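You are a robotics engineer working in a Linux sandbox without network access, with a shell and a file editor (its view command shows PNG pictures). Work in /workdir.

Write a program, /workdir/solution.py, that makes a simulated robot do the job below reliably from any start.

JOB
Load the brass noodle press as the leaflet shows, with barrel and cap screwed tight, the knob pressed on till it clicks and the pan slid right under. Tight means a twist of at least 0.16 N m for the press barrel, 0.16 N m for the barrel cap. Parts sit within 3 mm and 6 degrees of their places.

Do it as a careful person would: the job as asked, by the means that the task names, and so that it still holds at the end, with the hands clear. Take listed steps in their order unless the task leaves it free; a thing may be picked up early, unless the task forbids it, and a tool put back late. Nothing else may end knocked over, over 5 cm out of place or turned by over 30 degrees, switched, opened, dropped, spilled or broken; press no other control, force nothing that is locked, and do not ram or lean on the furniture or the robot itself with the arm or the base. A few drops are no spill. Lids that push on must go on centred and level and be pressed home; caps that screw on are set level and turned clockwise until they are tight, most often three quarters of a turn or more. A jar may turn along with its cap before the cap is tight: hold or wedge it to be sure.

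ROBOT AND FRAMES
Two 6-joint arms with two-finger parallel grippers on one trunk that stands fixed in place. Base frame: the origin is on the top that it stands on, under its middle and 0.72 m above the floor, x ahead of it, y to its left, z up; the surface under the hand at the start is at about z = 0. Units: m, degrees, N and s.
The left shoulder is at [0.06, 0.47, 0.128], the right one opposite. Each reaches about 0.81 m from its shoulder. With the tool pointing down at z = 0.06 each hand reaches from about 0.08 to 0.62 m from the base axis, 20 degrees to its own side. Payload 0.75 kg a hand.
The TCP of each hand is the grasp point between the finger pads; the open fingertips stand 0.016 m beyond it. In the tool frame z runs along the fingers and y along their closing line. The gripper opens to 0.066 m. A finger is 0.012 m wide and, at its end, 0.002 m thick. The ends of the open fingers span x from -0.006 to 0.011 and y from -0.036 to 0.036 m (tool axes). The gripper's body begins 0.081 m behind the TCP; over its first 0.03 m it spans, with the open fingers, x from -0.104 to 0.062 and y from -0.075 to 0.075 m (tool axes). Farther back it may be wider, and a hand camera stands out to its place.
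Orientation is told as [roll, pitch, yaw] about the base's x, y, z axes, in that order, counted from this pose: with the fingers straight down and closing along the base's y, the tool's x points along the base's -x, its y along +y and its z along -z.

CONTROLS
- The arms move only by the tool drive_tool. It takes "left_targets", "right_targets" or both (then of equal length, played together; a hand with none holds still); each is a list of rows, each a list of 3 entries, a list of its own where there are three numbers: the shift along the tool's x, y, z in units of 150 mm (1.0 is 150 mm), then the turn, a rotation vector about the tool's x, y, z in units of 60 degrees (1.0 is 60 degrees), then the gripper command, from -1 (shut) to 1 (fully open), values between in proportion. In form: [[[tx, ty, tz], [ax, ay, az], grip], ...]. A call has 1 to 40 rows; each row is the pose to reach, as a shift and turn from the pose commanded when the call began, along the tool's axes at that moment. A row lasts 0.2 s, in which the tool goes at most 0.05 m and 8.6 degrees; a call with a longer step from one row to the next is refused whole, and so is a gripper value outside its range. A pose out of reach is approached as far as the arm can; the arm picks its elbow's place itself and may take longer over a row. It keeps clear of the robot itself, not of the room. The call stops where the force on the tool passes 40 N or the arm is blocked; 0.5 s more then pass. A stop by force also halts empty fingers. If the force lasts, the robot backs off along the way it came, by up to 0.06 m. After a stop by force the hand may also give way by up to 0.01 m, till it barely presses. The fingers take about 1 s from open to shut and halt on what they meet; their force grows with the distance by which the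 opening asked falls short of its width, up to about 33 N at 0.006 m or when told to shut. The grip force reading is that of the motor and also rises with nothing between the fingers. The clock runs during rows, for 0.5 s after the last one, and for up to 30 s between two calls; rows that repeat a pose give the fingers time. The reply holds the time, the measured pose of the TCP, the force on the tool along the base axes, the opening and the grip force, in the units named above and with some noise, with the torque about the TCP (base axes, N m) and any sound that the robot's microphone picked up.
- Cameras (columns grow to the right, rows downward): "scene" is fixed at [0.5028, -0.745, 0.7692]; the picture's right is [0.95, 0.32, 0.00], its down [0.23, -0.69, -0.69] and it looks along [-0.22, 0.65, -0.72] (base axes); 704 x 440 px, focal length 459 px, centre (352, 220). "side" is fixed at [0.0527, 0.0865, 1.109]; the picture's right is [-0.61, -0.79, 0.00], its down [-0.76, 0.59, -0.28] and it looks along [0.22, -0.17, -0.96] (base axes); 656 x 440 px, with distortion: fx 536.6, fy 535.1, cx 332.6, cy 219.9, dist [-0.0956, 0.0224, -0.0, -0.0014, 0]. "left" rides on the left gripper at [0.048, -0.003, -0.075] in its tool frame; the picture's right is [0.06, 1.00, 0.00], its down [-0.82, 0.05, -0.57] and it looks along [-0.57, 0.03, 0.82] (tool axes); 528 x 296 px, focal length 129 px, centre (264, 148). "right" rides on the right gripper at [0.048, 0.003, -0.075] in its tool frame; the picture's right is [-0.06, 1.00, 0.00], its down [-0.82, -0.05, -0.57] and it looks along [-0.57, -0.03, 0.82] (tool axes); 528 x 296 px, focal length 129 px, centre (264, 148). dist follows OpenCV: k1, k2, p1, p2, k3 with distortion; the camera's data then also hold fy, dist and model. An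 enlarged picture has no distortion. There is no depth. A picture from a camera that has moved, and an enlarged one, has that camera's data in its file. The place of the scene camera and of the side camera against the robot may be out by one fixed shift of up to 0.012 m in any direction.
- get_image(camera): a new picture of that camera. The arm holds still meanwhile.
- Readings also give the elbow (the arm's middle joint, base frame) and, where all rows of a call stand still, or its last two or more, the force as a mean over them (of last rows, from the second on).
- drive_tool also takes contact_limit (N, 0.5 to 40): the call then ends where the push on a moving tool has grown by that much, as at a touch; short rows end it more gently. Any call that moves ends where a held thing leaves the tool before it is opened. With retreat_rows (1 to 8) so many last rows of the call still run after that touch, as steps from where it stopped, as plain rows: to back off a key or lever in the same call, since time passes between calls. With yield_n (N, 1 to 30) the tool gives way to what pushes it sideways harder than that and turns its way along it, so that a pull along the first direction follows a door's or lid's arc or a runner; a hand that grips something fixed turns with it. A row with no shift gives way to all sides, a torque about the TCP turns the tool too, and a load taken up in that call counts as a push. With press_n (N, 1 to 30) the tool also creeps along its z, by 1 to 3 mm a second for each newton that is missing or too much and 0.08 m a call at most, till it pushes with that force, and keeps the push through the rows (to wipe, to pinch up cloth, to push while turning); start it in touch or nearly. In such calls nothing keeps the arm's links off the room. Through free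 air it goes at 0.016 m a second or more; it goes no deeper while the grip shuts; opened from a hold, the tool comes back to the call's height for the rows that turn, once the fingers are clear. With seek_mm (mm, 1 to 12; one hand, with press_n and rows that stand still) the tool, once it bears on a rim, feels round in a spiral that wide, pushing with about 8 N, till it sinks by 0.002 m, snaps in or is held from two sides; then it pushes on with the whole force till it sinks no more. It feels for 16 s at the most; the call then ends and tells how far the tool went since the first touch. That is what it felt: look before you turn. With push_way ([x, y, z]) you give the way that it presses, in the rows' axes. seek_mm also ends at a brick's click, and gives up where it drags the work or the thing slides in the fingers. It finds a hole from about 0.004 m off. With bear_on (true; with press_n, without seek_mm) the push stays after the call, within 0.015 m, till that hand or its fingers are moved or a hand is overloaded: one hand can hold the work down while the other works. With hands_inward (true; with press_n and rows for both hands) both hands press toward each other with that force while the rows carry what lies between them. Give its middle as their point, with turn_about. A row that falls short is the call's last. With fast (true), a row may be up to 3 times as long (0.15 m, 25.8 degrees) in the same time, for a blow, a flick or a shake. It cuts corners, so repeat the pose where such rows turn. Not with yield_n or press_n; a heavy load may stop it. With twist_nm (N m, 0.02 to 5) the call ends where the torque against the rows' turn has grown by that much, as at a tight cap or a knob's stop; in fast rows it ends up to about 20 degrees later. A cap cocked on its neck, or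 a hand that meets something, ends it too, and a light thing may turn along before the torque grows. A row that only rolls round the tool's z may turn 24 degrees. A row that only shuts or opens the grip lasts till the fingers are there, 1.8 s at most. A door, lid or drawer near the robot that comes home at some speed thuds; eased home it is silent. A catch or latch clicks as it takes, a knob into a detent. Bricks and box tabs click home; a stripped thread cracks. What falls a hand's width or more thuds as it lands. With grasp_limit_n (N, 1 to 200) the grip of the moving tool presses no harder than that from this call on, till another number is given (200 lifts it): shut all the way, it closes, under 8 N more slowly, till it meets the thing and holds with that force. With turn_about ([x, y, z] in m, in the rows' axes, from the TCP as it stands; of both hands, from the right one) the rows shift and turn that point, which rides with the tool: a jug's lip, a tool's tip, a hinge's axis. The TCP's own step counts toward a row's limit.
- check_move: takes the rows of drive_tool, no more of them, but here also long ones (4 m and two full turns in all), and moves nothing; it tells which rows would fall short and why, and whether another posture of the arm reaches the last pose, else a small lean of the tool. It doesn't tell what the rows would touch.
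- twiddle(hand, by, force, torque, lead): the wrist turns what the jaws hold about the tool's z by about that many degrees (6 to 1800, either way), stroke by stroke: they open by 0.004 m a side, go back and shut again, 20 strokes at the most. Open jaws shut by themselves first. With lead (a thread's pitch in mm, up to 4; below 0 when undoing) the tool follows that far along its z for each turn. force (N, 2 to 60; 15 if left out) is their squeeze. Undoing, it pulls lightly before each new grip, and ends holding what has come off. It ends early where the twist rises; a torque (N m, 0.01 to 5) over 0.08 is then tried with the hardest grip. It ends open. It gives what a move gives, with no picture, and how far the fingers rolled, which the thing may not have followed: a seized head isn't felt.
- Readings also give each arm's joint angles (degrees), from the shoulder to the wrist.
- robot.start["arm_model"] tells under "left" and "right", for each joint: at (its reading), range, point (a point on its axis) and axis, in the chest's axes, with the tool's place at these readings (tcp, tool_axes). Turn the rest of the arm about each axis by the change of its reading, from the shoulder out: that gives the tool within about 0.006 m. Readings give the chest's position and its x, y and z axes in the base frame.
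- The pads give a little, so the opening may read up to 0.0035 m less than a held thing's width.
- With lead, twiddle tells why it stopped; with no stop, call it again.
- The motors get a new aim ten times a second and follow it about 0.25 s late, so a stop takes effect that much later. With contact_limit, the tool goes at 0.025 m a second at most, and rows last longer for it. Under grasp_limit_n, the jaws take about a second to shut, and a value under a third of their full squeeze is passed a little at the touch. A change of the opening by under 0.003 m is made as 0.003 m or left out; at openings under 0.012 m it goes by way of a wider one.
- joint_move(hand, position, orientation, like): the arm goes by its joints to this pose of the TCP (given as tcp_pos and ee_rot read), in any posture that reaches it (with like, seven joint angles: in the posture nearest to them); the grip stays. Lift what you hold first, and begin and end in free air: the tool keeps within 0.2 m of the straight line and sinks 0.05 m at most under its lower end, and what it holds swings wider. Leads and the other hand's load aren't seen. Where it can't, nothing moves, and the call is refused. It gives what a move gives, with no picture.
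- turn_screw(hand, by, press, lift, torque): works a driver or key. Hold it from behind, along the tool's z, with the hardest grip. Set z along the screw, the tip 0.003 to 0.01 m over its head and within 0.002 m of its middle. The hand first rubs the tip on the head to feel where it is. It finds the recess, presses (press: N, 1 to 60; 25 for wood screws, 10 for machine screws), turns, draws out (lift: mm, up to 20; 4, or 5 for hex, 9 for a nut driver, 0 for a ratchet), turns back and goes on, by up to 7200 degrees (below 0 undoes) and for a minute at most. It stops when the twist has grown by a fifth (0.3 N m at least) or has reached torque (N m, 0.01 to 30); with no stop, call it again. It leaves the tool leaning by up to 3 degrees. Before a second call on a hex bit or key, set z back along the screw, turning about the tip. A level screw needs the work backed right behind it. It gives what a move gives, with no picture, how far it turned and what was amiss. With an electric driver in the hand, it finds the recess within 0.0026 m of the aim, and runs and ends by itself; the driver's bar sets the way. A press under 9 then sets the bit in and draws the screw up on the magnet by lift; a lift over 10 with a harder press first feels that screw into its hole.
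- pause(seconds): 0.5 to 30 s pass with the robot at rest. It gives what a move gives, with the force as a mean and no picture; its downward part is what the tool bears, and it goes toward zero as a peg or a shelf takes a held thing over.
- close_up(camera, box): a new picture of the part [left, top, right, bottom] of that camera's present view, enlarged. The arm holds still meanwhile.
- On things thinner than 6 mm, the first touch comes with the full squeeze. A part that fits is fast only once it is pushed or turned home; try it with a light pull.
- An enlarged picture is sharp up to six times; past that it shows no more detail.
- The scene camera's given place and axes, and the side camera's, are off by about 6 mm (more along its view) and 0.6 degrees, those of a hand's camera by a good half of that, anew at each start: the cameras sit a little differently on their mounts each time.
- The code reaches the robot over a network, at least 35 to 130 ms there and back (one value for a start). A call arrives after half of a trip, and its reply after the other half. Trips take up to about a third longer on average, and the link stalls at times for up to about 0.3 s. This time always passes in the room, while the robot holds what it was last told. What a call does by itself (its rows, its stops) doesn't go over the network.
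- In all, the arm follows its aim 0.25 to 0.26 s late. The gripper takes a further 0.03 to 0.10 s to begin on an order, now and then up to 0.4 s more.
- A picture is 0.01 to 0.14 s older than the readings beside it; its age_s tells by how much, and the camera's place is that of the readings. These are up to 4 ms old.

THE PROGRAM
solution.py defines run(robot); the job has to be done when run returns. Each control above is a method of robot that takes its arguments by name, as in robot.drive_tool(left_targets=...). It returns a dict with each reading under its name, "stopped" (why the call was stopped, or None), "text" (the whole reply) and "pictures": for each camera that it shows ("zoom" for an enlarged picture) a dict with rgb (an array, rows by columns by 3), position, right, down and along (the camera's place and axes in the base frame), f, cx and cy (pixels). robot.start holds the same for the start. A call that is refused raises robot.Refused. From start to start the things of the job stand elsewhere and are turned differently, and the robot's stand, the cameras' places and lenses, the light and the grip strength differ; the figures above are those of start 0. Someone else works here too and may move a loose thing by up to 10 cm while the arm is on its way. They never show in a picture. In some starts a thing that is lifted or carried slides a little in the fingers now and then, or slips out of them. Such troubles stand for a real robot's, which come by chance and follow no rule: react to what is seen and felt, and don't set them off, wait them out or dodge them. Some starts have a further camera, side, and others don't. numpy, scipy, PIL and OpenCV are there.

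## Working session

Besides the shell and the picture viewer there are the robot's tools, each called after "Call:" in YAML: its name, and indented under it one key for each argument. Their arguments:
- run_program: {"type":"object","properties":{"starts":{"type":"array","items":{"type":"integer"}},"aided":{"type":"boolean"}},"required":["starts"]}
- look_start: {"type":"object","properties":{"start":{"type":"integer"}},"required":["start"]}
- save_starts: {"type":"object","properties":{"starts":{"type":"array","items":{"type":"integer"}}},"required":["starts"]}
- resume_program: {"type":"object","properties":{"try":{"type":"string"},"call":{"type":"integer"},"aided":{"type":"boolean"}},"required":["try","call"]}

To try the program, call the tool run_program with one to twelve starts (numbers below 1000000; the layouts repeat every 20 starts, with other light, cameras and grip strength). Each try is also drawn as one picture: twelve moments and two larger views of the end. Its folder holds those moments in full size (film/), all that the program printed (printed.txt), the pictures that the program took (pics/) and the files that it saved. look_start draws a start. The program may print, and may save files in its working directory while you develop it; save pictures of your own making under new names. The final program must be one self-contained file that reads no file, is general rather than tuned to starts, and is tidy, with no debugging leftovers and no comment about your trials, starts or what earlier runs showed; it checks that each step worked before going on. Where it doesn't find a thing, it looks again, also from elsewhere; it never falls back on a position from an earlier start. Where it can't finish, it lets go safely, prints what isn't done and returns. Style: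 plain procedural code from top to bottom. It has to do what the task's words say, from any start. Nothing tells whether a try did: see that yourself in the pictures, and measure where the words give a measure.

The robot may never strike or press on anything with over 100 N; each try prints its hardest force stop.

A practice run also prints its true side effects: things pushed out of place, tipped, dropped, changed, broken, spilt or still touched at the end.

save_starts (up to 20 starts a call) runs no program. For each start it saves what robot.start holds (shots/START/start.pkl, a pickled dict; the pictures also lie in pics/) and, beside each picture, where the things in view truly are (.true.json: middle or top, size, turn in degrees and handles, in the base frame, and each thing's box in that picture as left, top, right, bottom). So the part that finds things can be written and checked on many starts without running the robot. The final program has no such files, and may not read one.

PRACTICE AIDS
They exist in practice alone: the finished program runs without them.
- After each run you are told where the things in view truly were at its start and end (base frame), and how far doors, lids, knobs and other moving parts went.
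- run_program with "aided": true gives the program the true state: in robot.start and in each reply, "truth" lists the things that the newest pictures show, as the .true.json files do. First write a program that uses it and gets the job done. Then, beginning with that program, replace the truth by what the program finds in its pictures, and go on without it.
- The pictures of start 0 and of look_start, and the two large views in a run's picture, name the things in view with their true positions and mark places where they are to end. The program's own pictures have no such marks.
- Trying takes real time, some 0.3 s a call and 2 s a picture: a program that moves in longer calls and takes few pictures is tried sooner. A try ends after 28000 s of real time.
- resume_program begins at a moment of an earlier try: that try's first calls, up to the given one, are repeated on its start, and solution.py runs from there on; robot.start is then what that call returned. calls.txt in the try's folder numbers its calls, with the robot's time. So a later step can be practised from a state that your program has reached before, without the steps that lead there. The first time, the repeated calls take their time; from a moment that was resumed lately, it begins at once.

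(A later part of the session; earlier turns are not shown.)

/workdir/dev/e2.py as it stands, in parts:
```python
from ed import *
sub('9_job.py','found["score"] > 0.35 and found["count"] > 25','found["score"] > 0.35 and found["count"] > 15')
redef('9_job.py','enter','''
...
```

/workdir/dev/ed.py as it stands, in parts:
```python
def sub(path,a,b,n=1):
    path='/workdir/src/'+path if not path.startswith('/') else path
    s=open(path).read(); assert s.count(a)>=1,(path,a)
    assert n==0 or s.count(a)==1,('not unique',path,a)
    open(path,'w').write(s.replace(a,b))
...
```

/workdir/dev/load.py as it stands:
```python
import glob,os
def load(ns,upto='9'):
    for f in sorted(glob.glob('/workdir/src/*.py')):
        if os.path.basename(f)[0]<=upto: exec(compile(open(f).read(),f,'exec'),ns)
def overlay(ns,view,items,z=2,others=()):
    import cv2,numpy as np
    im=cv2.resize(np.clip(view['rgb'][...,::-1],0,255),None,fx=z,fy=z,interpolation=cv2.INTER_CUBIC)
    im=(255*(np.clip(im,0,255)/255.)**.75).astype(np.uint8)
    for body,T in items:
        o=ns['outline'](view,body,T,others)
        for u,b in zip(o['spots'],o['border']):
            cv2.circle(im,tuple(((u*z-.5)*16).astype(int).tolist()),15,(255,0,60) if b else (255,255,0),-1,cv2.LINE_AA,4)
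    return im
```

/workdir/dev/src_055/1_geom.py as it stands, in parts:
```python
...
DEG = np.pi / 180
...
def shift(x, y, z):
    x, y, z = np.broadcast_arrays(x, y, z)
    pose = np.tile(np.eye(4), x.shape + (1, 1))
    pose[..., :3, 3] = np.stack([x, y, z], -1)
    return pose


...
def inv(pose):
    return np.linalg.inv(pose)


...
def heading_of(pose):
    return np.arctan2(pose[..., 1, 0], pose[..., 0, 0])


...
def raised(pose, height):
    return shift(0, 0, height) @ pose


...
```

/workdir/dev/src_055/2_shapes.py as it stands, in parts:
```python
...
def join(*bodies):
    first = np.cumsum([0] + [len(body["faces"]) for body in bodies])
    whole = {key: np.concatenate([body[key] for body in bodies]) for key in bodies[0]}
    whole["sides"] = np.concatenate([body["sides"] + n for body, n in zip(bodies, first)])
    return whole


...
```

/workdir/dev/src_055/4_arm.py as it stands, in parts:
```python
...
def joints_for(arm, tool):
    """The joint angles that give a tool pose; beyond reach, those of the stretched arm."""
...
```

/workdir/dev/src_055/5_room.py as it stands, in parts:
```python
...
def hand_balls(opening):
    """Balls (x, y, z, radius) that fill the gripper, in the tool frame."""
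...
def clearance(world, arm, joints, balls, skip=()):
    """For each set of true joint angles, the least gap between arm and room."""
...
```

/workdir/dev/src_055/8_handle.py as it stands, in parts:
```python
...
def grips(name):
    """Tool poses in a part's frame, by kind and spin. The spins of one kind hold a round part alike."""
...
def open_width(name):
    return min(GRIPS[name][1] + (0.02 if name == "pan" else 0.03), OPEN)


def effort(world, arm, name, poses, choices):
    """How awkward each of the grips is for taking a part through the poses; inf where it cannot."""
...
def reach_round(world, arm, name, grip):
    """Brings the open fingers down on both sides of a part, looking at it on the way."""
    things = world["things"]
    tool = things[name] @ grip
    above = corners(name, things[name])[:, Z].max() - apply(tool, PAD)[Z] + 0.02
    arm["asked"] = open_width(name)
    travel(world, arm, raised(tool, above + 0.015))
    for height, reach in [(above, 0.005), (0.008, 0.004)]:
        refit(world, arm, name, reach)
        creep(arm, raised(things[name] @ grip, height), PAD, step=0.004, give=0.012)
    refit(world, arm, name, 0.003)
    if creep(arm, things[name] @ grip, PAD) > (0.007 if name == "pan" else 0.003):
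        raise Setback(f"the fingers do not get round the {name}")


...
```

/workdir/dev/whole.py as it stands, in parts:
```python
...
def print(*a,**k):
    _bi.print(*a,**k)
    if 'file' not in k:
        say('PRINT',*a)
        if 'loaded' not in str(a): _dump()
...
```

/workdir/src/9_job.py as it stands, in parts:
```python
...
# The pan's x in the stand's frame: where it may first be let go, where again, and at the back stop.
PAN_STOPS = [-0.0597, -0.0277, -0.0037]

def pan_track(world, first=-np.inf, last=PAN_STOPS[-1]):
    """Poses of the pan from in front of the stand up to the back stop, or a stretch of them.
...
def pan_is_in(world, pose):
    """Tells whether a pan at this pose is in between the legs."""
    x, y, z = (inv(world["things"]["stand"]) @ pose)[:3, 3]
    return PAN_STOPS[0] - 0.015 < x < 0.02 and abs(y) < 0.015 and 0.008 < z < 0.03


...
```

```bash
cd /workdir && python3 dev/t25.py; grep -n "checkpoint knob" -A60 runs/061_start121/log.txt | cut -c1-220 | head -120
```

```text
[183.4 -51.3] -0.10527290704441064
left [ 1.8 -0.2 -0.3 -4.8  0.6  1.3]
right [-0.8 -0.4  0.5  0.8 -0.3  0.8]
[array([-67.7,  -4. ]), array([-59.7,  -2. ]), array([-51.7,  -1. ]), array([-43.7,   0. ]), array([-35.7,   0. ]), array([-27.7,   0. ])]
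left [ 0 15  0] tilt 0.0 flip 1 cost 1.58 pole 8.2 foot 8.9 read: pole 6.4 foot 5.6 way gap 5.1 [ 52.7 -53.   53. ] [ 52.7 -54.1  50.5]
right [ 0 15  0] tilt 0.0 flip 1 cost 1.43 pole 8.2 foot 8.9 read: pole 8.8 foot 3.5 way gap 5.1 [ 52.7 -53.   53. ] [ 49.3 -51.8  52.1]
right [ 1 14  0] tilt -7.5 flip 1 cost 1.87 pole 7.9 foot 2.5 read: pole 9.4 foot -0.9 way gap 2.2 [ 43.9 -53.   53.3] [ 40.5 -52.2  52. ]
first grips
[-116, -108, -100, -92, -84, -76, -68, -60, -52, -44, -36, -28, -20, -12, -4]
12 cost inf open [ 15.8  16.7  17.6  17.9   9.4   0.8  -7.3 -15.4 -23.4 -31.5 -39.5 -47.5 -48.5 -48.5 -49.7]
13 cost 1.12 open [ 14.   15.4  16.7  13.1  13.    5.8   8.5  10.6   2.5  -5.5 -13.5 -21.5 -29.5 -37.5 -43. ]
14 cost 1.25 open [ 14.8  16.2  17.2  10.5   4.7   5.6   6.6  12.7  12.5   8.3   5.3  -2.7 -10.7 -18.7 -26.7]
15 cost inf open [ 13.9  15.3  16.8  11.   -1.3  -1.7   4.8  10.8  12.3   6.3   6.    7.1   0.4  -7.6 -15.6]
second grips
-0.007 13 foot 15.5 own -2.0 [ 11.7   3.7  -4.3 -12.3 -20.3 -28.1 -35.7 -39.  -40.2]
-0.007 14 foot 15.1 own -1.1 [ 13.2  18.2  13.9   6.3  -1.7  -9.7 -17.7 -25.7 -33.7]
-0.007 15 foot 14.8 own 0.0 [ 11.1  17.5  12.8   6.    7.2   1.4  -6.6 -14.6 -22.6]
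-0.007 16 foot 7.7 own 1.2 [  0.9  10.1  12.3   6.    6.2   5.9   5.3  -2.7 -10.7]
-0.005 13 foot 13.9 own -0.0 [ 13.5   5.7  -2.3 -10.3 -18.3 -26.2 -33.9 -39.  -39.1]
-0.005 14 foot 13.4 own 0.9 [ 11.4  17.4  13.4   8.3   0.3  -7.7 -15.7 -23.7 -31.7]
-0.005 15 foot 13.0 own 2.0 [  9.3  15.7  12.6   5.9   6.7   3.4  -4.6 -12.6 -20.6]
-0.005 16 foot 5.9 own 3.2 [-0.9  8.1 12.4  6.2  6.   6.   6.3 -0.7 -8.7]
-0.003 13 foot 12.2 own 2.0 [ 11.7   7.7  -0.3  -8.3 -16.3 -24.2 -32.  -38.7 -39. ]
-0.003 14 foot 11.7 own 2.9 [  9.6  15.8  13.1   9.8   2.3  -5.7 -13.7 -21.7 -29.7]
-0.003 15 foot 11.3 own 4.0 [  7.5  14.   12.4   5.9   6.4   5.4  -2.6 -10.6 -18.6]
-0.003 16 foot 4.0 own 5.2 [-2.7  6.2 12.5  6.3  5.9  6.1  6.1  1.3 -6.7]
0 13 foot 9.8 own 3.1 [  9.   10.6   2.6  -5.3 -13.3 -21.2 -29.1 -36.6 -39. ]
0 14 foot 9.3 own 5.4 [  7.   13.5  12.6   8.7   5.3  -2.7 -10.7 -18.7 -26.7]
0 15 foot 8.9 own 7.0 [  5.1  11.4  12.3   6.1   6.    7.4   0.4  -7.6 -15.6]
0 16 foot 1.4 own 8.2 [-5.3  3.4 11.2  6.   6.   6.3  5.9  4.3 -3.7]
0.01 13 foot 2.1 own 11.0 [  2.9   6.7  11.2   4.6  -3.3 -11.3 -19.3 -27.2 -34.8]
0.01 14 foot 2.5 own 11.0 [  2.2   5.3  10.7   6.3   8.    7.3  -0.7  -8.7 -16.7]
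0.01 15 foot 0.8 own 11.0 [-2.1  3.   9.5  5.9  6.4  5.9  6.9  2.4 -5.6]
0.01 16 foot -5.0 own 11.0 [-13.7  -6.1   2.3   6.5   5.9   6.1   6.1   5.9   6.3]
331:[694 766s] checkpoint knob
332-[694 766s] ===== pan cpu 105
333-[695 771s] PLAN pan right 13 -45.0 None 0.3s
334-[697 774s]  fit pan 0.54 n137 moved [-0.83 -2.15 -0.69] [-0.08  0.25  0.24] sd [0.17 0.31 0.56 0.36 0.36 0.24]
335-[697 774s]  fit pan 0.62 n137 moved [-0.11 -0.42 -0.97] [-0.32  0.16 -0.06] sd [0.17 0.31 0.52 0.35 0.36 0.25]
336-[699 776s]  fit pan 0.62 n89 moved [-0.93  0.53 -1.2 ] [-0.08  0.16 -0.62] sd [0.14 0.31 0.31 0.4  0.38 0.32]
337-[699 776s]  fit pan 0.60 n89 moved [-0.06  0.15 -0.28] [-0.07  0.18  0.1 ] sd [0.15 0.32 0.32 0.4  0.37 0.33]
338-[703 780s]   creep [ 0.15 -0.39 16.16] -> [ 0.63  0.11 -0.47] rot [0.01 0.2  0.68] in 4 elbow 128
339-[704 780s]  fit pan 0.66 n112 moved [0.   0.61 0.04] [-0.07  0.11  0.18] sd [0.11 0.3  0.21 0.38 0.33 0.29]
340-[710 785s]   creep [ 0.78 -0.53 25.9 ] -> [ 0.6   0.11 -0.89] rot [0.32 0.17 0.25] in 6 elbow 131
341-[711 785s]  fit pan 0.67 n52 moved [ 0.41 -0.86  1.22] [0.02 0.07 0.4 ] sd [0.31 0.36 0.32 0.39 0.39 0.41]
342-[714 788s]   creep [0.62 0.97 5.88] -> [0.4 0.5 0.1] rot [ 0.09  0.29 -0.21] in 3 elbow 131
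343-[715 790s] GRASP pan right opening 13.3 est [ 148.94 -323.88   19.77] truth ([0.332, -0.373, 0.02], 0, 180.0) tilt 15
344-[717 792s]  fit work 0.71 n39 moved [-0.06 -0.35  0.99] [-0.17 -0.04  0.05] sd [0.32 0.48 0.61 0.74 0.51 0.45]
345-[721 800s]  fit work 0.00 n0 moved [0. 0. 0.] [0. 0. 0.] sd [2.   2.   2.   0.34 0.34 0.34]
346-[721 800s]  fit work 0.64 n52 moved [-0.06  0.07  0.48] [0.01 0.11 0.03] sd [0.57 1.17 1.66 0.33 0.24 0.27]
347-[721 800s]  fit work 0.83 n33 moved [-0.01  0.05  0.07] [-0.01 -0.02  0.02] sd [0.64 0.59 1.87 0.33 0.24 0.27]
348-[721 800s]  fit work 0.64 n47 moved [-2.09 -0.14 -0.35] [-0.71  2.1  -0.17] sd [0.51 0.39 0.72 0.55 0.76 0.51]
349-[721 800s]  fit work 0.57 n39 moved [2.44 0.81 0.14] [ 0.09 -0.17  0.  ] sd [0.47 1.21 1.89 0.52 0.48 0.41]
350-[721 800s] AIM pan views 3 est [-139.88  -48.06   67.72] 2.6 true [-138.  -48.   69.] 1 rod 
351-[729 806s]  fit work 0.00 n0 moved [0. 0. 0.] [0. 0. 0.] sd [2.   2.   2.   0.34 0.34 0.34]
352-[729 806s]  fit work 0.62 n57 moved [-0.04  0.19  0.42] [0.01 0.15 0.  ] sd [0.56 1.05 1.64 0.32 0.21 0.25]
353-[729 806s]  fit work 0.80 n36 moved [-0.19  0.12  0.26] [-0.02 -0.09 -0.06] sd [0.49 0.52 1.64 0.29 0.24 0.23]
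354-[729 806s]  fit work 0.65 n47 moved [-0.8   0.03 -0.87] [-0.   -0.56  0.12] sd [0.5  0.41 0.74 0.56 0.79 0.5 ]
355-[729 806s]  fit work 0.54 n37 moved [3.07 1.06 0.2 ] [ 0.15 -0.   -0.05] sd [0.49 1.18 1.9  0.51 0.49 0.41]
356-[729 806s] AIM pan views 3 est [-142.66  -47.16   50.44] 0.8 true [-141.  -47.   52.] 2 rod 
357-[733 807s]  fit work 0.00 n0 moved [0. 0. 0.] [0. 0. 0.] sd [2.   2.   2.   0.34 0.34 0.34]
358-[733 807s]  fit work 0.61 n55 moved [-0.07  0.12  0.49] [0.01 0.15 0.02] sd [0.56 1.1  1.64 0.33 0.22 0.26]
359-[733 807s]  fit work 0.79 n35 moved [-0.15  0.13  0.2 ] [-0.   -0.11 -0.05] sd [0.5  0.51 1.67 0.29 0.25 0.24]
360-[733 807s]  fit work 0.61 n46 moved [-0.05 -0.52 -0.35] [-0.22 -0.15 -0.15] sd [0.52 0.41 0.72 0.56 0.76 0.5 ]
361-[733 807s]  fit work 0.63 n39 moved [3.26 0.21 0.2 ] [ 0.03  0.01 -0.26] sd [0.46 1.12 1.89 0.49 0.46 0.38]
362-[733 807s] AIM pan views 3 est [-142.24  -47.03   43.12] 0.5 true [-140.  -48.   44.] 1 rod 
363-[750 824s]     released ([0.093, -0.053, 0.034], 0, -89.0)
364-[753 828s]  fit pan 0.56 n132 moved [ 1.18  0.38 -1.57] [ 0.04 -0.27 -2.15] sd [0.17 0.09 0.24 0.31 0.36 0.19]
365-[753 828s]  fit pan 0.71 n129 moved [ 0.74 -0.75 -2.32] [ 0.21 -0.48 -2.22] sd [0.18 0.1  0.25 0.33 0.36 0.2 ]
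366-[759 834s]   creep [-3.05 -3.71 20.91] -> [-0.53 -0.92  0.08] rot [ 1.27 -0.08  4.36] in 6 elbow 98
367-[760 834s]  fit pan 0.71 n122 moved [-0.26  0.25 -0.27] [ 0.54 -0.34  0.49] sd [0.19 0.1  0.22 0.34 0.33 0.23]
368-[765 838s]   <drive_tool> right hand out of reach, approached as far as the arm can: row 1 (row 1: the arm would meet the robot's body; short by 0.004 m and 0.0 degrees) keys=[]
369-[765 838s]   RESYNC right [-0.06  1.58  0.39  0.21 -0.69 -0.14] [0.1 1.8 2.5] at [ 53.61 -54.91  65.02] ['take_handle', 'reach_round', 'creep', 'creep', 'steer', 'steer', 'drive', 'drive']
370-[766 839s]   <drive_tool> right hand out of reach, approached as far as the arm can: row 1 (row 1: the arm would meet the robot's body; short by 0.009 m and 1.0 degrees) keys=[]
371-[766 839s]   RESYNC right [-0.    0.76  0.68  0.06 -0.93 -0.02] [0.1 0.8 2.7] at [ 53.6  -55.01  64.82] ['take_handle', 'reach_round', 'creep', 'creep', 'steer', 'steer', 'drive', 'drive']
372-[767 840s]   <drive_tool> right hand out of reach, approached as far as the arm can: row 1 (row 1: the arm would meet the robot's body; short by 0.009 m and 1.0 degrees) keys=[]
373-[767 840s]   RESYNC right [-0.    0.83  0.52  0.06 -0.77 -0.02] [0.5 0.9 2.2] at [ 53.6  -55.31  64.42] ['take_handle', 'reach_round', 'creep', 'creep', 'steer', 'steer', 'drive', 'drive']
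374-[768 841s]   <drive_tool> right hand out of reach, approached as far as the arm can: row 1 (row 1: the arm would meet the robot's body; short by 0.009 m and 1.0 degrees) keys=[]
375-[768 841s]   RESYNC right [-0.03  0.68  0.64  0.08 -0.92 -0.06] [ 1.  -1.5  1.3] at [ 53.4  -55.31  63.82] ['take_handle', 'reach_round', 'creep', 'creep', 'steer', 'steer', 'drive', 'drive']
376-[769 842s]   <drive_tool> right hand out of reach, approached as far as the arm can: row 1 (row 1: the arm would meet the robot's body; short by 0.009 m and 1.0 degrees) keys=[]
377-[769 842s]   RESYNC right [-0.    0.73  0.54  0.02 -0.77 -0.  ] [ 1.2 -1.1  2.2] at [ 53.4  -55.31  63.72] ['take_handle', 'reach_round', 'creep', 'creep', 'steer', 'steer', 'drive', 'drive']
378-[770 842s]   <drive_tool> right hand out of reach, approached as far as the arm can: row 1 (row 1: the arm would meet the robot's body; short by 0.008 m and 1.0 degrees) keys=[]
379-[770 842s]   RESYNC right [-0.    0.73  0.51  0.02 -0.74 -0.  ] [0.2 0.4 2.3] at [ 53.4  -55.41  63.62] ['take_handle', 'reach_round', 'creep', 'creep', 'steer', 'steer', 'drive', 'drive']
380-[771 843s]   <drive_tool> right hand out of reach, approached as far as the arm can: row 1 (row 1: the arm would meet the robot's body; short by 0.008 m and 0.0 degrees) keys=[]
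381-[771 843s]   RESYNC right [-0.    0.7   0.52  0.02 -0.75 -0.  ] [-0.3 -0.1  2.6] at [ 53.4  -55.41  63.42] ['take_handle', 'reach_round', 'creep', 'creep', 'steer', 'steer', 'drive', 'drive']
382-[776 848s]   <drive_tool> right hand out of reach, approached as far as the arm can: row 1 (row 1: the arm would meet the robot's body; short by 0.007 m and 0.0 degrees) keys=[]
383-[776 848s]   RESYNC right [-0.    0.58  0.58  0.15 -2.16 -0.04] [ 0.3 -3.8  1.5] at [ 53.4  -55.31  63.02] ['take_handle', 'reach_round', 'creep', 'creep', 'steer', 'steer', 'drive', 'drive']
384-[779 850s]   <drive_tool> right hand out of reach, approached as far as the arm can: row 1 (row 1: the arm would meet the robot's body; short by 0.008 m and 1.0 degrees) keys=[]
385-[779 850s]   RESYNC right [-0.01  0.64  0.5   0.04 -1.19 -0.02] [ 0.6 -2.6  0.2] at [ 53.3  -55.21  62.92] ['take_handle', 'reach_round', 'creep', 'creep', 'steer', 'steer', 'drive', 'drive']
386-[780 851s]   <drive_tool> right hand out of reach, approached as far as the arm can: row 1 (row 1: the arm would meet the robot's body; short by 0.007 m and 1.0 degrees) keys=[]
387-[780 851s]   RESYNC right [-0.    0.66  0.47  0.   -0.6   0.01] [-0.4 -2.9  0.8] at [ 53.3  -55.21  62.92] ['take_handle', 'reach_round', 'creep', 'creep', 'steer', 'steer', 'drive', 'drive']
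388-[781 852s]   <drive_tool> right hand out of reach, approached as far as the arm can: row 1 (row 1: the arm would meet the robot's body; short by 0.008 m and 1.0 degrees) keys=[]
389-[781 852s]   RESYNC right [ 0.    0.64  0.5   0.   -0.61  0.01] [ 0.  -3.5  0.9] at [ 53.3  -55.11  62.92] ['take_handle', 'reach_round', 'creep', 'creep', 'steer', 'steer', 'drive', 'drive']
390-[782 853s]   <drive_tool> right hand out of reach, approached as far as the arm can: row 1 (row 1: the arm would meet the robot's body; short by 0.008 m and 1.0 degrees) keys=[]
391-[782 853s]   RESYNC right [-0.    0.65  0.47  0.   -0.55  0.  ] [-0.2 -2.   0.9] at [ 53.31 -55.11  62.82] ['take_handle', 'reach_round', 'creep', 'creep', 'steer', 'steer', 'drive', 'drive']
```

```bash
cd /workdir && cat dev/hooks.py dev/dbg.py dev/whole.py dev/x2.py dev/sum.sh; ls runs | tail -30
```

```text
# ================= development hooks (not part of the final program)
import traceback as _tb, os as _os, pickle as _pickle, sys as _sys, time as _time, copy as _copy
_sys.path.insert(0, '/workdir/dev')
from load import overlay as _overlay
np.set_printoptions(precision=2, suppress=True, linewidth=200)
_state = dict(calls=0, clock=0.0, n=0, truth={}, views=[])

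class _Robot:
    def __init__(self, robot): self._r = robot; self.start = robot.start; self.Refused = robot.Refused; _note(robot.start)
    def __getattr__(self, name):
        f = getattr(self._r, name)
        def g(**k):
            _state['calls'] += 1
            try: r = f(**k)
            except self.Refused as e:
                _state['calls'] -= 1; say('  REFUSED', name, str(k)[:300], [s.name for s in _tb.extract_stack(limit=9)]); raise
            _note(r)
            if r.get('stopped') or (name in ('drive_tool', 'joint_move') and _odd(r)):
                say('  <%s> %s' % (name, _short(r)))
            return r
        return g
def _odd(r):
    return [l for l in r['text'].split('\n') if l.strip() and not l.startswith(('left_', 'right_', 'chest', 'clock', 'truth', 'left joints allow', 'right joints allow', 'stops so far'))]
def _short(r):
    return ' | '.join(_odd(r))[:500] + (' STOPPED' if r.get('stopped') else '') + ' keys=%s' % [k for k in r if not k.startswith(('left', 'right', 'chest', 'clock', 'truth', 'text', 'pictures', 'stop'))]
def _note(r):
    _state['clock'] = r.get('clock', _state['clock'])
    for t in r.get('truth') or []: _state['truth'][t['name']] = t
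def say(*a):
    with open('log.txt', 'a') as f: print('[%d %.0fs]' % (_state['calls'], _state['clock']), *a, file=f)
def snap(view, items, tag, others=()):
    _state['n'] += 1
    im = _overlay(globals(), view, items, 2 if view['size'][0] < 600 else 1.5, others)
    cv2.imwrite('ov_%03d_%s.jpg' % (_state['n'], tag.replace(' ', '_')), im, [cv2.IMWRITE_JPEG_QUALITY, 88])
def slim(view):
    return dict(view, rgb=view['rgb'].astype(np.float16), maps={})
def checkpoint(world, tag):
    w = dict(world, robot=None, arms={h: dict(a, robot=None) for h, a in world['arms'].items()})
    start = {k: v for k, v in world['robot'].start.items()}
    _pickle.dump((w, _state['calls'], start), open('ck_%s.pkl' % tag.replace(' ', '_'), 'wb')); say('checkpoint', tag)
def restore(robot, path):
    w, _state['calls'], robot.start = _pickle.load(open(path, 'rb'))
    w['robot'] = robot; w['fitted'] = set(w['fitted']); w.setdefault('overviews', 1); w.setdefault('shunned', []); w.setdefault('last_grip', [])
    for a in w['arms'].values(): a['robot'] = robot; a.setdefault('force', np.zeros(3))
    return w
_fit=fit
_tag=[None]
def fit(views,body,pose,spread,reach,others=(),pivot=None):
    f=_fit(views,body,pose,spread,reach,others,pivot)
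    if _tag[0]:
        name=[n for n in SHAPES if SHAPES[n] is body]
        name=name[0] if name else 'work'
        m=np.zeros(3) if name in SHAPES else apply(inv(pose),pivot[:3,3]) if pivot is not None else RING
        say(' fit',name,'%.2f n%d'%(f['score'],f['count']),'moved',(apply(f['pose'],m)-apply(pose,m))*1000,to_vector(f['pose']@inv(pose))[3:]/DEG,'sd',np.sqrt(np.diag(np.linalg.inv(f['known'])))*np.r_[[1000]*3,[1/DEG]*3])
        if _tag[0]>1:
            for v in views: snap(v,[(body,f['pose'])],name,others)
    return f
_steer=steer
def steer(arm,move,point):
    r=_steer(arm,move,point)
    if _tag[0] and _goal[0] is not None:
        g=_goal[0]; say('   steer',np.array(move)*1000,'->',(apply(true_tool(arm),point)-apply(g,point))*1000,'rot',to_vector(true_tool(arm)@inv(g))[3:]/DEG,'Fz %.0f'%r[arm['hand']+'_ft_force'][2])
    return r
_creep=creep; _goal=[None]
def creep(arm,goal,point,*a,**k):
    _goal[0]=goal if _verbose[0] else None; n=_state['calls']; m0=(apply(true_tool(arm),point)-apply(goal,point))*1000
    r=_creep(arm,goal,point,*a,**k)
    say('  creep',m0,'->',(apply(true_tool(arm),point)-apply(goal,point))*1000,'rot',to_vector(true_tool(arm)@inv(goal))[3:]/DEG,'in',_state['calls']-n,'elbow %.0f'%(true_joints(arm)[2]/DEG))
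    return r
_verbose=[0]
_plan=plan
def plan(world,name,poses):
    t=_time.process_time(); arm,kind,rest=_plan(world,name,poses)
    say('PLAN',name,arm['hand'],kind,TILTS[kind%len(TILTS)]/DEG,None if rest is None else (rest[:3,3],lean_of(rest)/DEG),'%.1fs'%(_time.process_time()-t))
    return arm,kind,rest
_drive=drive
def drive(arm,commands,**k):
    r=_drive(arm,commands,**k)
    if _verbose[0]>1 and arm['held']:
        P=inv(_world[0]['things']['stand'])@true_tool(arm)@arm['held'][1]
        say('   at',P[:3,3]*1000,to_vector(P)[3:]/DEG,r[arm['hand']+'_ft_force'])
    return r
_world=[None]

_gc=guess_command
def guess_command(arm):
    st=[s.name for s in _tb.extract_stack(limit=9)][:-1]
    if arm['command'] is not None and 'reset_command' not in st: say('  RESYNC',arm['hand'],(arm['command']-arm['read']-lead(arm,arm['read'],0))/DEG,arm['force'],'at',true_tool(arm)[:3,3]*1000,st)
    _gc(arm)

_rwr=right_way_round
def right_way_round(views,name,pose):
    r=_rwr(views,name,pose)
    if name in HOLES: say('ENDS',name,'lean %.0f'%(lean_of(pose)/DEG),['%.2f'%max(holes_seen(v,name,e) for v in views) for e in (pose,end_for_end(name,pose))],'FLIP' if r is not pose else '')
    return r
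# ---- whole-run harness
import builtins as _bi, collections as _col, traceback as _tb
_NAMES={"die cup":"die cup","dough":"pandan dough","barrel":"press barrel","piston":"piston","cap":"barrel cap","knob":"push knob","pan":"catch pan"}
_ring=_col.deque(maxlen=10)
_fit2=fit
def fit(views,body,pose,spread,reach,others=(),pivot=None):
    f=_fit2(views,body,pose,spread,reach,others,pivot)
    name=[n for n in SHAPES if SHAPES[n] is body]
    _ring.append((views[:3],body,f['pose'],others,'%d_%s_%02d'%(_state['calls'],name[0] if name else 'work',100*f['score'])))
    return f
def _dump():
    for views,body,pose,others,tag in list(_ring):
        if 'work' in tag and len(views)==1 and len(body['faces'])>600 and _ring[-1][4]!=tag and not tag.startswith(str(_state['calls']-2)): continue
        for v in views: snap(v,[(body,pose)],tag,others)
    _ring.clear()
def print(*a,**k):
    _bi.print(*a,**k)
    if 'file' not in k:
        say('PRINT',*a)
        if 'loaded' not in str(a): _dump()
def _truth(name):
    t=_state['truth'].get(_NAMES[name]); return t and (t['centre'],t.get('tilt'),t.get('yaw'))
_fit_part=fit_part
def fit_part(world,name,actions):
    if name in world['fitted']: return
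    _world[0]=world; _tag[0]=_TAG
    say('=====',name,'cpu %.0f'%_time.process_time())
    _fit_part(world,name,actions)
    say('DONE',name,'truth',_truth(name)); checkpoint(world,name)
_inspect=inspect
def inspect(world,arm,name,guesses):
    r=_inspect(world,arm,name,guesses); say('INSPECT',name,r,place_at_press(world,name)*1000,'%.1f'%(lean_of(world['things'][name])/DEG),'truth',_truth(name)); return r
_grasp=grasp
def grasp(world,arm,name):
    P=world['things'][name]; m=middle_of(name) if name!='pan' else [-0.024,0,0.02]
    try: _grasp(world,arm,name)
    finally: say('GRASP',name,arm['hand'],'opening %.1f'%(arm['opening']*1000),'est',(inv(world['things']['stand'])@P@shift(*m))[:3,3]*1000,'truth',_truth(name),'tilt %.0f'%(lean_of(true_tool(arm)@DOWN)/DEG))
_roll=roll; _tw=[]
def roll(arm,angle):
    t=_roll(arm,angle)
    if arm['asked']==0: _tw.append((angle,t))
    elif _tw: say('  stroke %.0f deg, twist max %.2f last'%(sum(a for a,_ in _tw)/DEG,max(t for _,t in _tw)),np.array([t for _,t in _tw[-5:]])); _tw.clear()
    return t
_push=push
def push(arm,joints,force):
    r=_push(arm,joints,force); say('  push',force,'read',r[arm['hand']+'_ft_force'],r.get('heard'),'z %.1f'%(true_tool(arm)[2,3]*1000)); return r
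_survey=survey; _gb=get_bearings; _nw=new_world
def survey(world,names,**k):
    if _RESUME and len(names)>5: return
    _tag[0]=0; _survey(world,names,**k); _tag[0]=_TAG
    say('SURVEY',{n:(np.round(apply(world['things'][n],middle_of(n))*1000).tolist(),round(lean_of(world['things'][n])/DEG)) if n in world['things'] else None for n in names},'stand',world['things']['stand'][:2,3]*1000)
    if len(names)>5: checkpoint(world,'survey')
def get_bearings(world):
    if not _RESUME: _gb(world); checkpoint(world,'bearings')
def new_world(robot):
    return restore(robot,_RESUME) if _RESUME else _nw(robot)
_RESUME=None; _TAG=1
_run=run
def run(robot):
    try: _run(_Robot(robot))
    except Exception:
        say(_tb.format_exc()); _dump(); raise
    say('END cpu %.0f'%_time.process_time())
_vow=views_of_work; _last_views=[None]
def views_of_work(world,arm,*a,**k):
    v=_vow(world,arm,*a,**k); _last_views[0]=v; return v
_aim=aim
def aim(world,arm,pose):
    r=_aim(world,arm,pose); name=arm['held'][0]; S=world['things']['stand']
    P=inv(S)@_last_views[0][0]['error']@true_tool(arm)@arm['held'][1]
    t=_state['truth'].get(_NAMES[name]); ax=np.array([round((S[0,3]-0.03)/0.05)*0.05+0.03,round(S[1,3]/0.05)*0.05,0])
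    m=middle_of(name) if name!='pan' else [-0.024,0,0.02]
    c=np.array(t['centre'])-ax if t else np.zeros(3)
    say('AIM',name,'views',len(_last_views[0]),'est',apply(P,m)*1000,'%.1f'%(lean_of(P)/DEG),'true',c*1000,t and t.get('tilt'),'rod',(np.array(_state['truth']['piston']['centre'])-ax)*1000 if name in('knob','cap') else '')
    return r
_sr=sight_rod
def sight_rod(world,arm):
    _sr(world,arm); say('ROD tip',(inv(world['things']['stand'])@rod_tip(world))[:3,3]*1000,'lean %.1f'%(lean_of(world['things']['piston'])/DEG),'truth',_truth('piston'))
_watch=watch
def watch(world,arm):
    _watch(world,arm); o=other_arm(world,arm); say('WATCH',o['hand'],'parked' if is_parked(o) else 'tilt %.0f'%(lean_of(true_tool(o)@DOWN)/DEG),(inv(world['things']['stand'])@true_tool(o))[:3,3]*1000)
_push3=push
def _where(arm,tag):
    w=_world[0]; P=inv(w['things']['stand'])@true_tool(arm)@arm['held'][1]
    arm['robot'].get_image(camera='scene')
    say('    AT',tag,P[:3,3]*1000,to_vector(P)[3:]/DEG,'joints',true_joints(arm)/DEG,'cmd-read-lead',(arm['command']-arm['read']-lead(arm,arm['read'],0))/DEG,'truth',_truth('pan'))
def push(arm,joints,force):
    if arm['held'] and arm['held'][0]=='pan': _where(arm,'before')
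    r=_push3(arm,joints,force)
    if arm['held'] and arm['held'][0]=='pan': _where(arm,'after')
    return r
_rel=release
def release(world,arm):
    n=arm['held'][0]; _rel(world,arm)
    if n=='pan': arm['robot'].get_image(camera='scene'); say('    released',_truth('pan'))
#!/bin/bash
# usage: sum.sh run_prefix
for d in /workdir/runs/$1*; do echo "== $(basename $d)"; grep -h "PRINT\|Traceback\|Error\|END\|stopped in\|DONE pan\|DONE knob" $d/log.txt | sed -E 's/ +/ /g' | cut -c1-${W:-200}; done
056_start97
056_start98
056_start99
057_start100
057_start1004
057_start102
057_start103
057_start105
057_start107
057_start108
057_start109
057_start110
057_start111
057_start113
057_start116
058_start102
059_start102
060_start105
061_start120
061_start121
061_start122
061_start125
061_start126
061_start127
061_start132
061_start133
061_start134
061_start135
061_start137
061_start139
```

```bash
cd /workdir && cat > dev/t26.py <<'E'
import pickle,glob,sys,numpy as np
np.set_printoptions(precision=1,suppress=True,linewidth=220)
exec(''.join(open(f).read() for f in sorted(glob.glob('/workdir/src/*.py'))))
w,c,s=pickle.load(open('/workdir/runs/061_start121/ck_knob.pkl','rb'))
S0=w['things']['stand'].copy(); base={n:w['things'][n].copy() for n in w['fitted']}
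balls=hand_balls(open_width('pan')); G=grips('pan'); arm=w['arms']['right']
for sx,sy in [(0.176,-0.05),(0.178,-0.048),(0.18,-0.05),(0.183,-0.051),(0.18,-0.046),(0.18,-0.054),(0.23,0),(0.18,0),(0.18,-0.1),(0.33,0)]:
    S=shift(sx,sy,0); w['things']['stand']=S
    for n in base: w['things'][n]=S@inv(S0)@base[n]
    for n in ('colander','saucer','leaflet'): w['things'].pop(n,None)
    full=pan_track(w); print('stand',sx,sy,'track',[tuple(np.round(np.r_[(inv(S)@t)[:2,3]*1000,heading_of(t)/DEG]).astype(int).tolist()) for t in full])
    for stop in (-0.0597,-0.0517,-0.0437):
        *tr,last=pan_track(w,last=stop); tr=[raised(p,0.01) for p in [*tr,last]]+[raised(last,0.002)]
        way0=[*tr[::-1],raised(tr[0],0.025)]
        E=effort(w,arm,'pan',way0,G)[:,0]
        print('   stop',stop,{int(k):(round(float(E[k]),2),round(1000*float(clearance(w,arm,joints_for(arm,np.array([p@G[k,0] for p in way0])),balls,['pan']).min()),1)) for k in np.argsort(E)[:6] if np.isfinite(E[k])})
E
python3 dev/t26.py; for d in runs/*_start{1,21,41,61,81,121,1001}; do [ -f $d/log.txt ] && { echo $d; grep -h "SURVEY" $d/log.txt | head -1 | sed -E 's/.*stand/stand/'; grep -h "PLAN pan\|GRASP pan" $d/log.txt | cut -c1-160; }; done 2>/dev/null | tail -60
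```

```text
stand 0.176 -0.05 track [(-116, -41, 17), (-108, -35, 23), (-100, -27, 29), (-92, -22, 25), (-84, -13, 19), (-76, -8, 13), (-68, -4, 7), (-60, -3, 6), (-52, -2, 4), (-44, -1, 2), (-36, 0, 0), (-28, 0, 0), (-20, 0, 0), (-12, 0, 0), (-4, 0, 0)]
   stop -0.0597 {13: (1.75, 3.6), 14: (1.78, 2.8)}
   stop -0.0517 {14: (1.78, 2.8), 13: (1.89, 2.6)}
   stop -0.0437 {14: (1.78, 2.8)}
stand 0.178 -0.048 track [(-116, -42, 19), (-108, -35, 25), (-100, -27, 31), (-92, -22, 25), (-84, -13, 19), (-76, -8, 13), (-68, -4, 7), (-60, -4, 8), (-52, -2, 5), (-44, -1, 2), (-36, 0, 0), (-28, 0, 0), (-20, 0, 0), (-12, 0, 0), (-4, 0, 0)]
   stop -0.0597 {13: (1.73, 3.8), 14: (1.81, 2.7)}
   stop -0.0517 {14: (1.81, 2.7), 13: (1.9, 2.6)}
   stop -0.0437 {14: (1.8, 2.7)}
stand 0.18 -0.05 track [(-116, -41, 15), (-108, -35, 21), (-100, -26, 27), (-92, -20, 24), (-84, -12, 18), (-76, -7, 12), (-68, -4, 7), (-60, -3, 6), (-52, -2, 4), (-44, -1, 2), (-36, 0, 0), (-28, 0, 0), (-20, 0, 0), (-12, 0, 0), (-4, 0, 0)]
   stop -0.0597 {13: (1.4, 6.4), 14: (1.46, 5.2)}
   stop -0.0517 {14: (1.46, 5.2), 13: (1.9, 2.6)}
   stop -0.0437 {14: (1.46, 5.2)}
stand 0.183 -0.051 track [(-116, -40, 14), (-108, -33, 20), (-100, -25, 26), (-92, -20, 24), (-84, -12, 18), (-76, -7, 12), (-68, -4, 7), (-60, -2, 4), (-52, -1, 2), (-44, 0, 0), (-36, 0, 0), (-28, 0, 0), (-20, 0, 0), (-12, 0, 0), (-4, 0, 0)]
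   stop -0.0597 {13: (1.07, 9.3), 14: (1.13, 8.0)}
   stop -0.0517 {14: (1.13, 8.0), 13: (1.9, 2.6)}
   stop -0.0437 {14: (1.12, 8.0)}
stand 0.18 -0.046 track [(-116, -43, 19), (-108, -36, 25), (-100, -28, 31), (-92, -21, 27), (-84, -14, 21), (-76, -8, 15), (-68, -5, 9), (-60, -4, 8), (-52, -2, 5), (-44, -1, 3), (-36, 0, 0), (-28, 0, 0), (-20, 0, 0), (-12, 0, 0), (-4, 0, 0)]
   stop -0.0597 {13: (1.48, 5.7), 14: (1.54, 4.7)}
   stop -0.0517 {14: (1.53, 4.7), 13: (1.9, 2.6)}
   stop -0.0437 {14: (1.53, 4.7)}
stand 0.18 -0.054 track [(-116, -39, 13), (-108, -32, 19), (-100, -24, 25), (-92, -19, 22), (-84, -11, 16), (-76, -6, 10), (-68, -3, 5), (-60, -2, 4), (-52, -1, 2), (-44, 0, 0), (-36, 0, 0), (-28, 0, 0), (-20, 0, 0), (-12, 0, 0), (-4, 0, 0)]
   stop -0.0597 {13: (1.31, 7.1), 14: (1.35, 6.1)}
   stop -0.0517 {14: (1.35, 6.1), 13: (1.9, 2.6)}
   stop -0.0437 {14: (1.35, 6.1)}
stand 0.23 0 track [(-116, -41, 13), (-108, -31, 18), (-100, -21, 18), (-92, -11, 12), (-84, -5, 6), (-76, 0, 0), (-68, 0, 0), (-60, 0, 0), (-52, 0, 0), (-44, 0, 0), (-36, 0, 0), (-28, 0, 0), (-20, 0, 0), (-12, 0, 0), (-4, 0, 0)]
   stop -0.0597 {13: (1.53, 5.2)}
   stop -0.0517 {13: (1.9, 2.6)}
   stop -0.0437 {}
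stand 0.18 0 track [(-108, 23, -4), (-100, 22, -10), (-92, 14, -16), (-84, 9, -10), (-76, 3, -4), (-68, 0, 0), (-60, 0, 0), (-52, 0, 0), (-44, 0, 0), (-36, 0, 0), (-28, 0, 0), (-20, 0, 0), (-12, 0, 0), (-4, 0, 0)]
   stop -0.0597 {}
   stop -0.0517 {}
   stop -0.0437 {}
stand 0.18 -0.1 track [(-108, 0, 0), (-100, 0, 0), (-92, 0, 0), (-84, 0, 0), (-76, 0, 0), (-68, 0, 0), (-60, 0, 0), (-52, 0, 0), (-44, 0, 0), (-36, 0, 0), (-28, 0, 0), (-20, 0, 0), (-12, 0, 0), (-4, 0, 0)]
   stop -0.0597 {14: (0.8, 11.3), 13: (0.95, 10.6), 15: (1.2, 7.0), 16: (1.31, 6.1), 17: (1.37, 6.0), 5: (1.42, 6.2)}
   stop -0.0517 {14: (0.81, 11.3), 15: (1.2, 7.0), 16: (1.32, 6.1), 17: (1.38, 6.0), 5: (1.42, 6.2), 18: (1.47, 6.0)}
   stop -0.0437 {14: (0.81, 11.3), 15: (1.2, 7.0), 16: (1.32, 6.1), 17: (1.38, 6.0), 18: (1.47, 6.0), 6: (1.55, 6.0)}
stand 0.33 0 track [(-108, 0, 0), (-100, 0, 0), (-92, 0, 0), (-84, 0, 0), (-76, 0, 0), (-68, 0, 0), (-60, 0, 0), (-52, 0, 0), (-44, 0, 0), (-36, 0, 0), (-28, 0, 0), (-20, 0, 0), (-12, 0, 0), (-4, 0, 0)]
   stop -0.0597 {15: (0.19, 39.4), 16: (0.21, 25.5), 14: (0.23, 27.1), 6: (0.36, 36.3), 5: (0.47, 16.7), 7: (0.51, 26.6)}
   stop -0.0517 {15: (0.19, 32.4), 16: (0.21, 25.5), 14: (0.27, 21.3), 6: (0.36, 29.4), 7: (0.5, 26.6), 5: (1.05, 9.1)}
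   stop -0.0437 {15: (0.19, 24.4), 16: (0.21, 25.5), 6: (0.38, 22.1), 7: (0.5, 26.6), 14: (0.66, 13.3), 17: (1.08, 9.0)}
runs/011_start21
runs/035_start41
stand [178.5  -53.12]
[725 664s] PLAN pan right 15 22.5 None 0.2s
[757 699s] PLAN pan right 14 14.999999999999998 None 0.1s
[780 721s] GRASP pan right opening 13.4 est [ 228.97 -314.15   20.52] truth ([0.408, -0.37, 0.02], 0, 180.0) tilt 6
runs/037_start41
stand [179.29 -53.38]
[673 640s] PLAN pan right 14 14.999999999999998 None 0.2s
[717 685s] PLAN pan right 14 14.999999999999998 None 0.2s
[741 709s] GRASP pan right opening 13.4 est [ 161.61 -319.92   20.65] truth ([0.342, -0.374, 0.02], 0, 178.0) tilt 6
[812 779s] PLAN pan right 14 14.999999999999998 None 0.2s
[832 804s] GRASP pan right opening 13.4 est [  38.06 -205.06   22.11] truth ([0.219, -0.257, 0.02], 0, -89.0) tilt 6
runs/039_start41
stand [179.29 -53.38]
[673 640s] PLAN pan right 14 14.999999999999998 None 0.2s
[719 685s] PLAN pan right 14 14.999999999999998 None 0.2s
[741 707s] GRASP pan right opening 13.4 est [ 160.8  -321.52   20.43] truth ([0.341, -0.376, 0.02], 0, 179.0) tilt 6
[884 833s] PLAN pan right 14 14.999999999999998 None 0.2s
[906 858s] GRASP pan right opening 13.3 est [  37.57 -206.17   22.22] truth ([0.218, -0.259, 0.02], 0, -89.0) tilt 6
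runs/042_start41
[673 640s] PLAN pan right 13 7.499999999999999 None 0.1s
[694 658s] GRASP pan right opening 13.7 est [ 149.85 -322.2    20.61] truth ([0.331, -0.373, 0.02], 0, -179.0) tilt 13
[707 674s] PLAN pan right 13 7.499999999999999 None 0.2s
[733 694s] GRASP pan right opening 13.4 est [  40.04 -200.72   21.43] truth ([0.223, -0.252, 0.02], 0, -79.0) tilt 17
[793 743s] GRASP pan right opening 13.4 est [-80.76  -3.68  34.64] truth ([0.095, -0.054, 0.034], 0, -84.0) tilt 1
[826 768s] GRASP pan right opening 13.4 est [-46.58  -1.1   34.49] truth ([0.129, -0.052, 0.034], 0, -88.0) tilt 8
runs/043_start41
[673 640s] PLAN pan right 13 7.499999999999999 None 0.2s
[697 661s] GRASP pan right opening 13.4 est [ 149.8  -323.12   21.09] truth ([0.33, -0.375, 0.02], 0, 179.0) tilt 14
[776 737s] GRASP pan right opening 13.6 est [-84.01 -14.74  35.84] truth ([0.091, -0.065, 0.034], 0, -75.0) tilt 6
[809 761s] GRASP pan right opening 13.4 est [-51.71  -0.43  35.97] truth ([0.124, -0.052, 0.034], 0, -89.0) tilt 9
runs/044_start41
[673 640s] PLAN pan right 14 14.999999999999998 None 0.2s
[694 658s] GRASP pan right opening 13.4 est [ 149.7  -322.59   21.14] truth ([0.33, -0.373, 0.02], 0, 180.0) tilt 6
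[767 716s] GRASP pan right opening 13.4 est [-46.64  -1.76  34.75] truth ([0.128, -0.052, 0.034], 0, -90.0) tilt 7
runs/046_start61
stand [184.18 -52.02]
runs/047_start61
runs/050_start61
stand [183.75 -51.69]
[970 1006s] PLAN pan right 13 -45.0 None 0.2s
[990 1025s] GRASP pan right opening 13.3 est [ 148.44 -323.33   18.85] truth ([0.332, -0.373, 0.02], 0, 179.0) tilt 14
[1052 1076s] GRASP pan right opening 13.4 est [-82.34  -3.07  34.29] truth ([0.097, -0.054, 0.034], 0, -87.0) tilt 1
[1082 1100s] GRASP pan right opening 13.4 est [-54.18   1.17  35.27] truth ([0.127, -0.05, 0.034], 0, -90.0) tilt 8
runs/056_start81
stand [184.77 -52.74]
[720 792s] PLAN pan right 14 -37.5 None 0.2s
[740 809s] GRASP pan right opening 13.4 est [ 147.46 -324.28   19.26] truth ([0.333, -0.373, 0.02], 0, 179.0) tilt 6
[815 874s] GRASP pan right opening 13.4 est [-79.13  -0.78  34.89] truth ([0.099, -0.052, 0.034], 0, -88.0) tilt 1
[848 901s] GRASP pan right opening 13.4 est [-51.35   3.19  34.2 ] truth ([0.128, -0.049, 0.034], 0, -89.0) tilt 8
runs/061_start121
stand [183.37 -51.27]
[695 771s] PLAN pan right 13 -45.0 None 0.3s
[715 790s] GRASP pan right opening 13.3 est [ 148.94 -323.88   19.77] truth ([0.332, -0.373, 0.02], 0, 180.0) tilt 15
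```

```bash
cd /workdir/dev && python3 - <<'E'
from ed import *
sub('9_job.py','PAN_STOPS = [-0.0597, -0.0277, -0.0037]','PAN_STOPS = [-0.0517, -0.0277, -0.0037]')
sub('9_job.py','return PAN_STOPS[0] - 0.015 < x < 0.02 and','return -0.075 < x < 0.02 and')
sub('8_handle.py','(0.007 if name == "pan" else 0.003)','(0.01 if name == "pan" else 0.003)')
E
cd /workdir && echo "_RESUME='/workdir/runs/061_start121/ck_knob.pkl'" > dev/r.py && ./build.sh dev/dbg.py dev/whole.py dev/x2.py dev/r.py && sed -n 690,698p runs/061_start121/calls.txt | cut -c1-120
```

```text
690 756.3 s drive_tool
691 757.8 s drive_tool
692 758.6 s drive_tool
693 761.1 s drive_tool
694 765.6 s drive_tool
695 770.8 s drive_tool
696 774.5 s drive_tool
697 774.6 s close_up
698 776.1 s drive_tool
```

Call:
resume_program:
  try: "061_start121"
  call: 694
  aided: true

```text
start 121: the program ran to its end; ended at 1234 s after 481 calls; force stops 0; side effects: none; picture: runs/062_start121/film.png
truly, at the start (base frame, m): die cup middle [0.183, 0.201, 0.009], turned 157.0 degrees; pandan dough middle [0.039, -0.082, 0.023], turned -102.0 degrees; piston middle [0.124, 0.083, 0.044], turned 42.0 degrees; catch pan middle [0.332, -0.373, 0.02], turned 180.0 degrees; press barrel middle [0.311, 0.057, 0.026], turned 93.0 degrees; barrel cap middle [0.024, -0.2, 0.009], turned 178.0 degrees; push knob middle [0.14, -0.241, 0.016], turned 57.0 degrees; leaflet middle [0.479, -0.05, 0.133], turned -87.0 degrees; flat dough saucer middle [0.09, 0.25, 0.003], turned -90.0 degrees; colander middle [0.47, 0.39, 0.063], turned -82.0 degrees
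truly, at the end (base frame, m): die cup middle [0.18, -0.05, 0.099], turned 143.0 degrees; pandan dough middle [0.18, -0.05, 0.116], turned -110.0 degrees; piston middle [0.18, -0.05, 0.182], turned 38.0 degrees; catch pan middle [0.152, -0.049, 0.034], turned -90.0 degrees; press barrel middle [0.18, -0.05, 0.13], turned 136.0 degrees; barrel cap middle [0.18, -0.05, 0.169], turned 157.0 degrees; push knob middle [0.18, -0.05, 0.23], turned 61.0 degrees; colander middle [0.47, 0.39, 0.063], turned -82.0 degrees; flat dough saucer middle [0.09, 0.25, 0.003], turned -90.0 degrees
Setback: the pan jams between the legs.
Setback: the pan jams between the legs.
The press is loaded.
```

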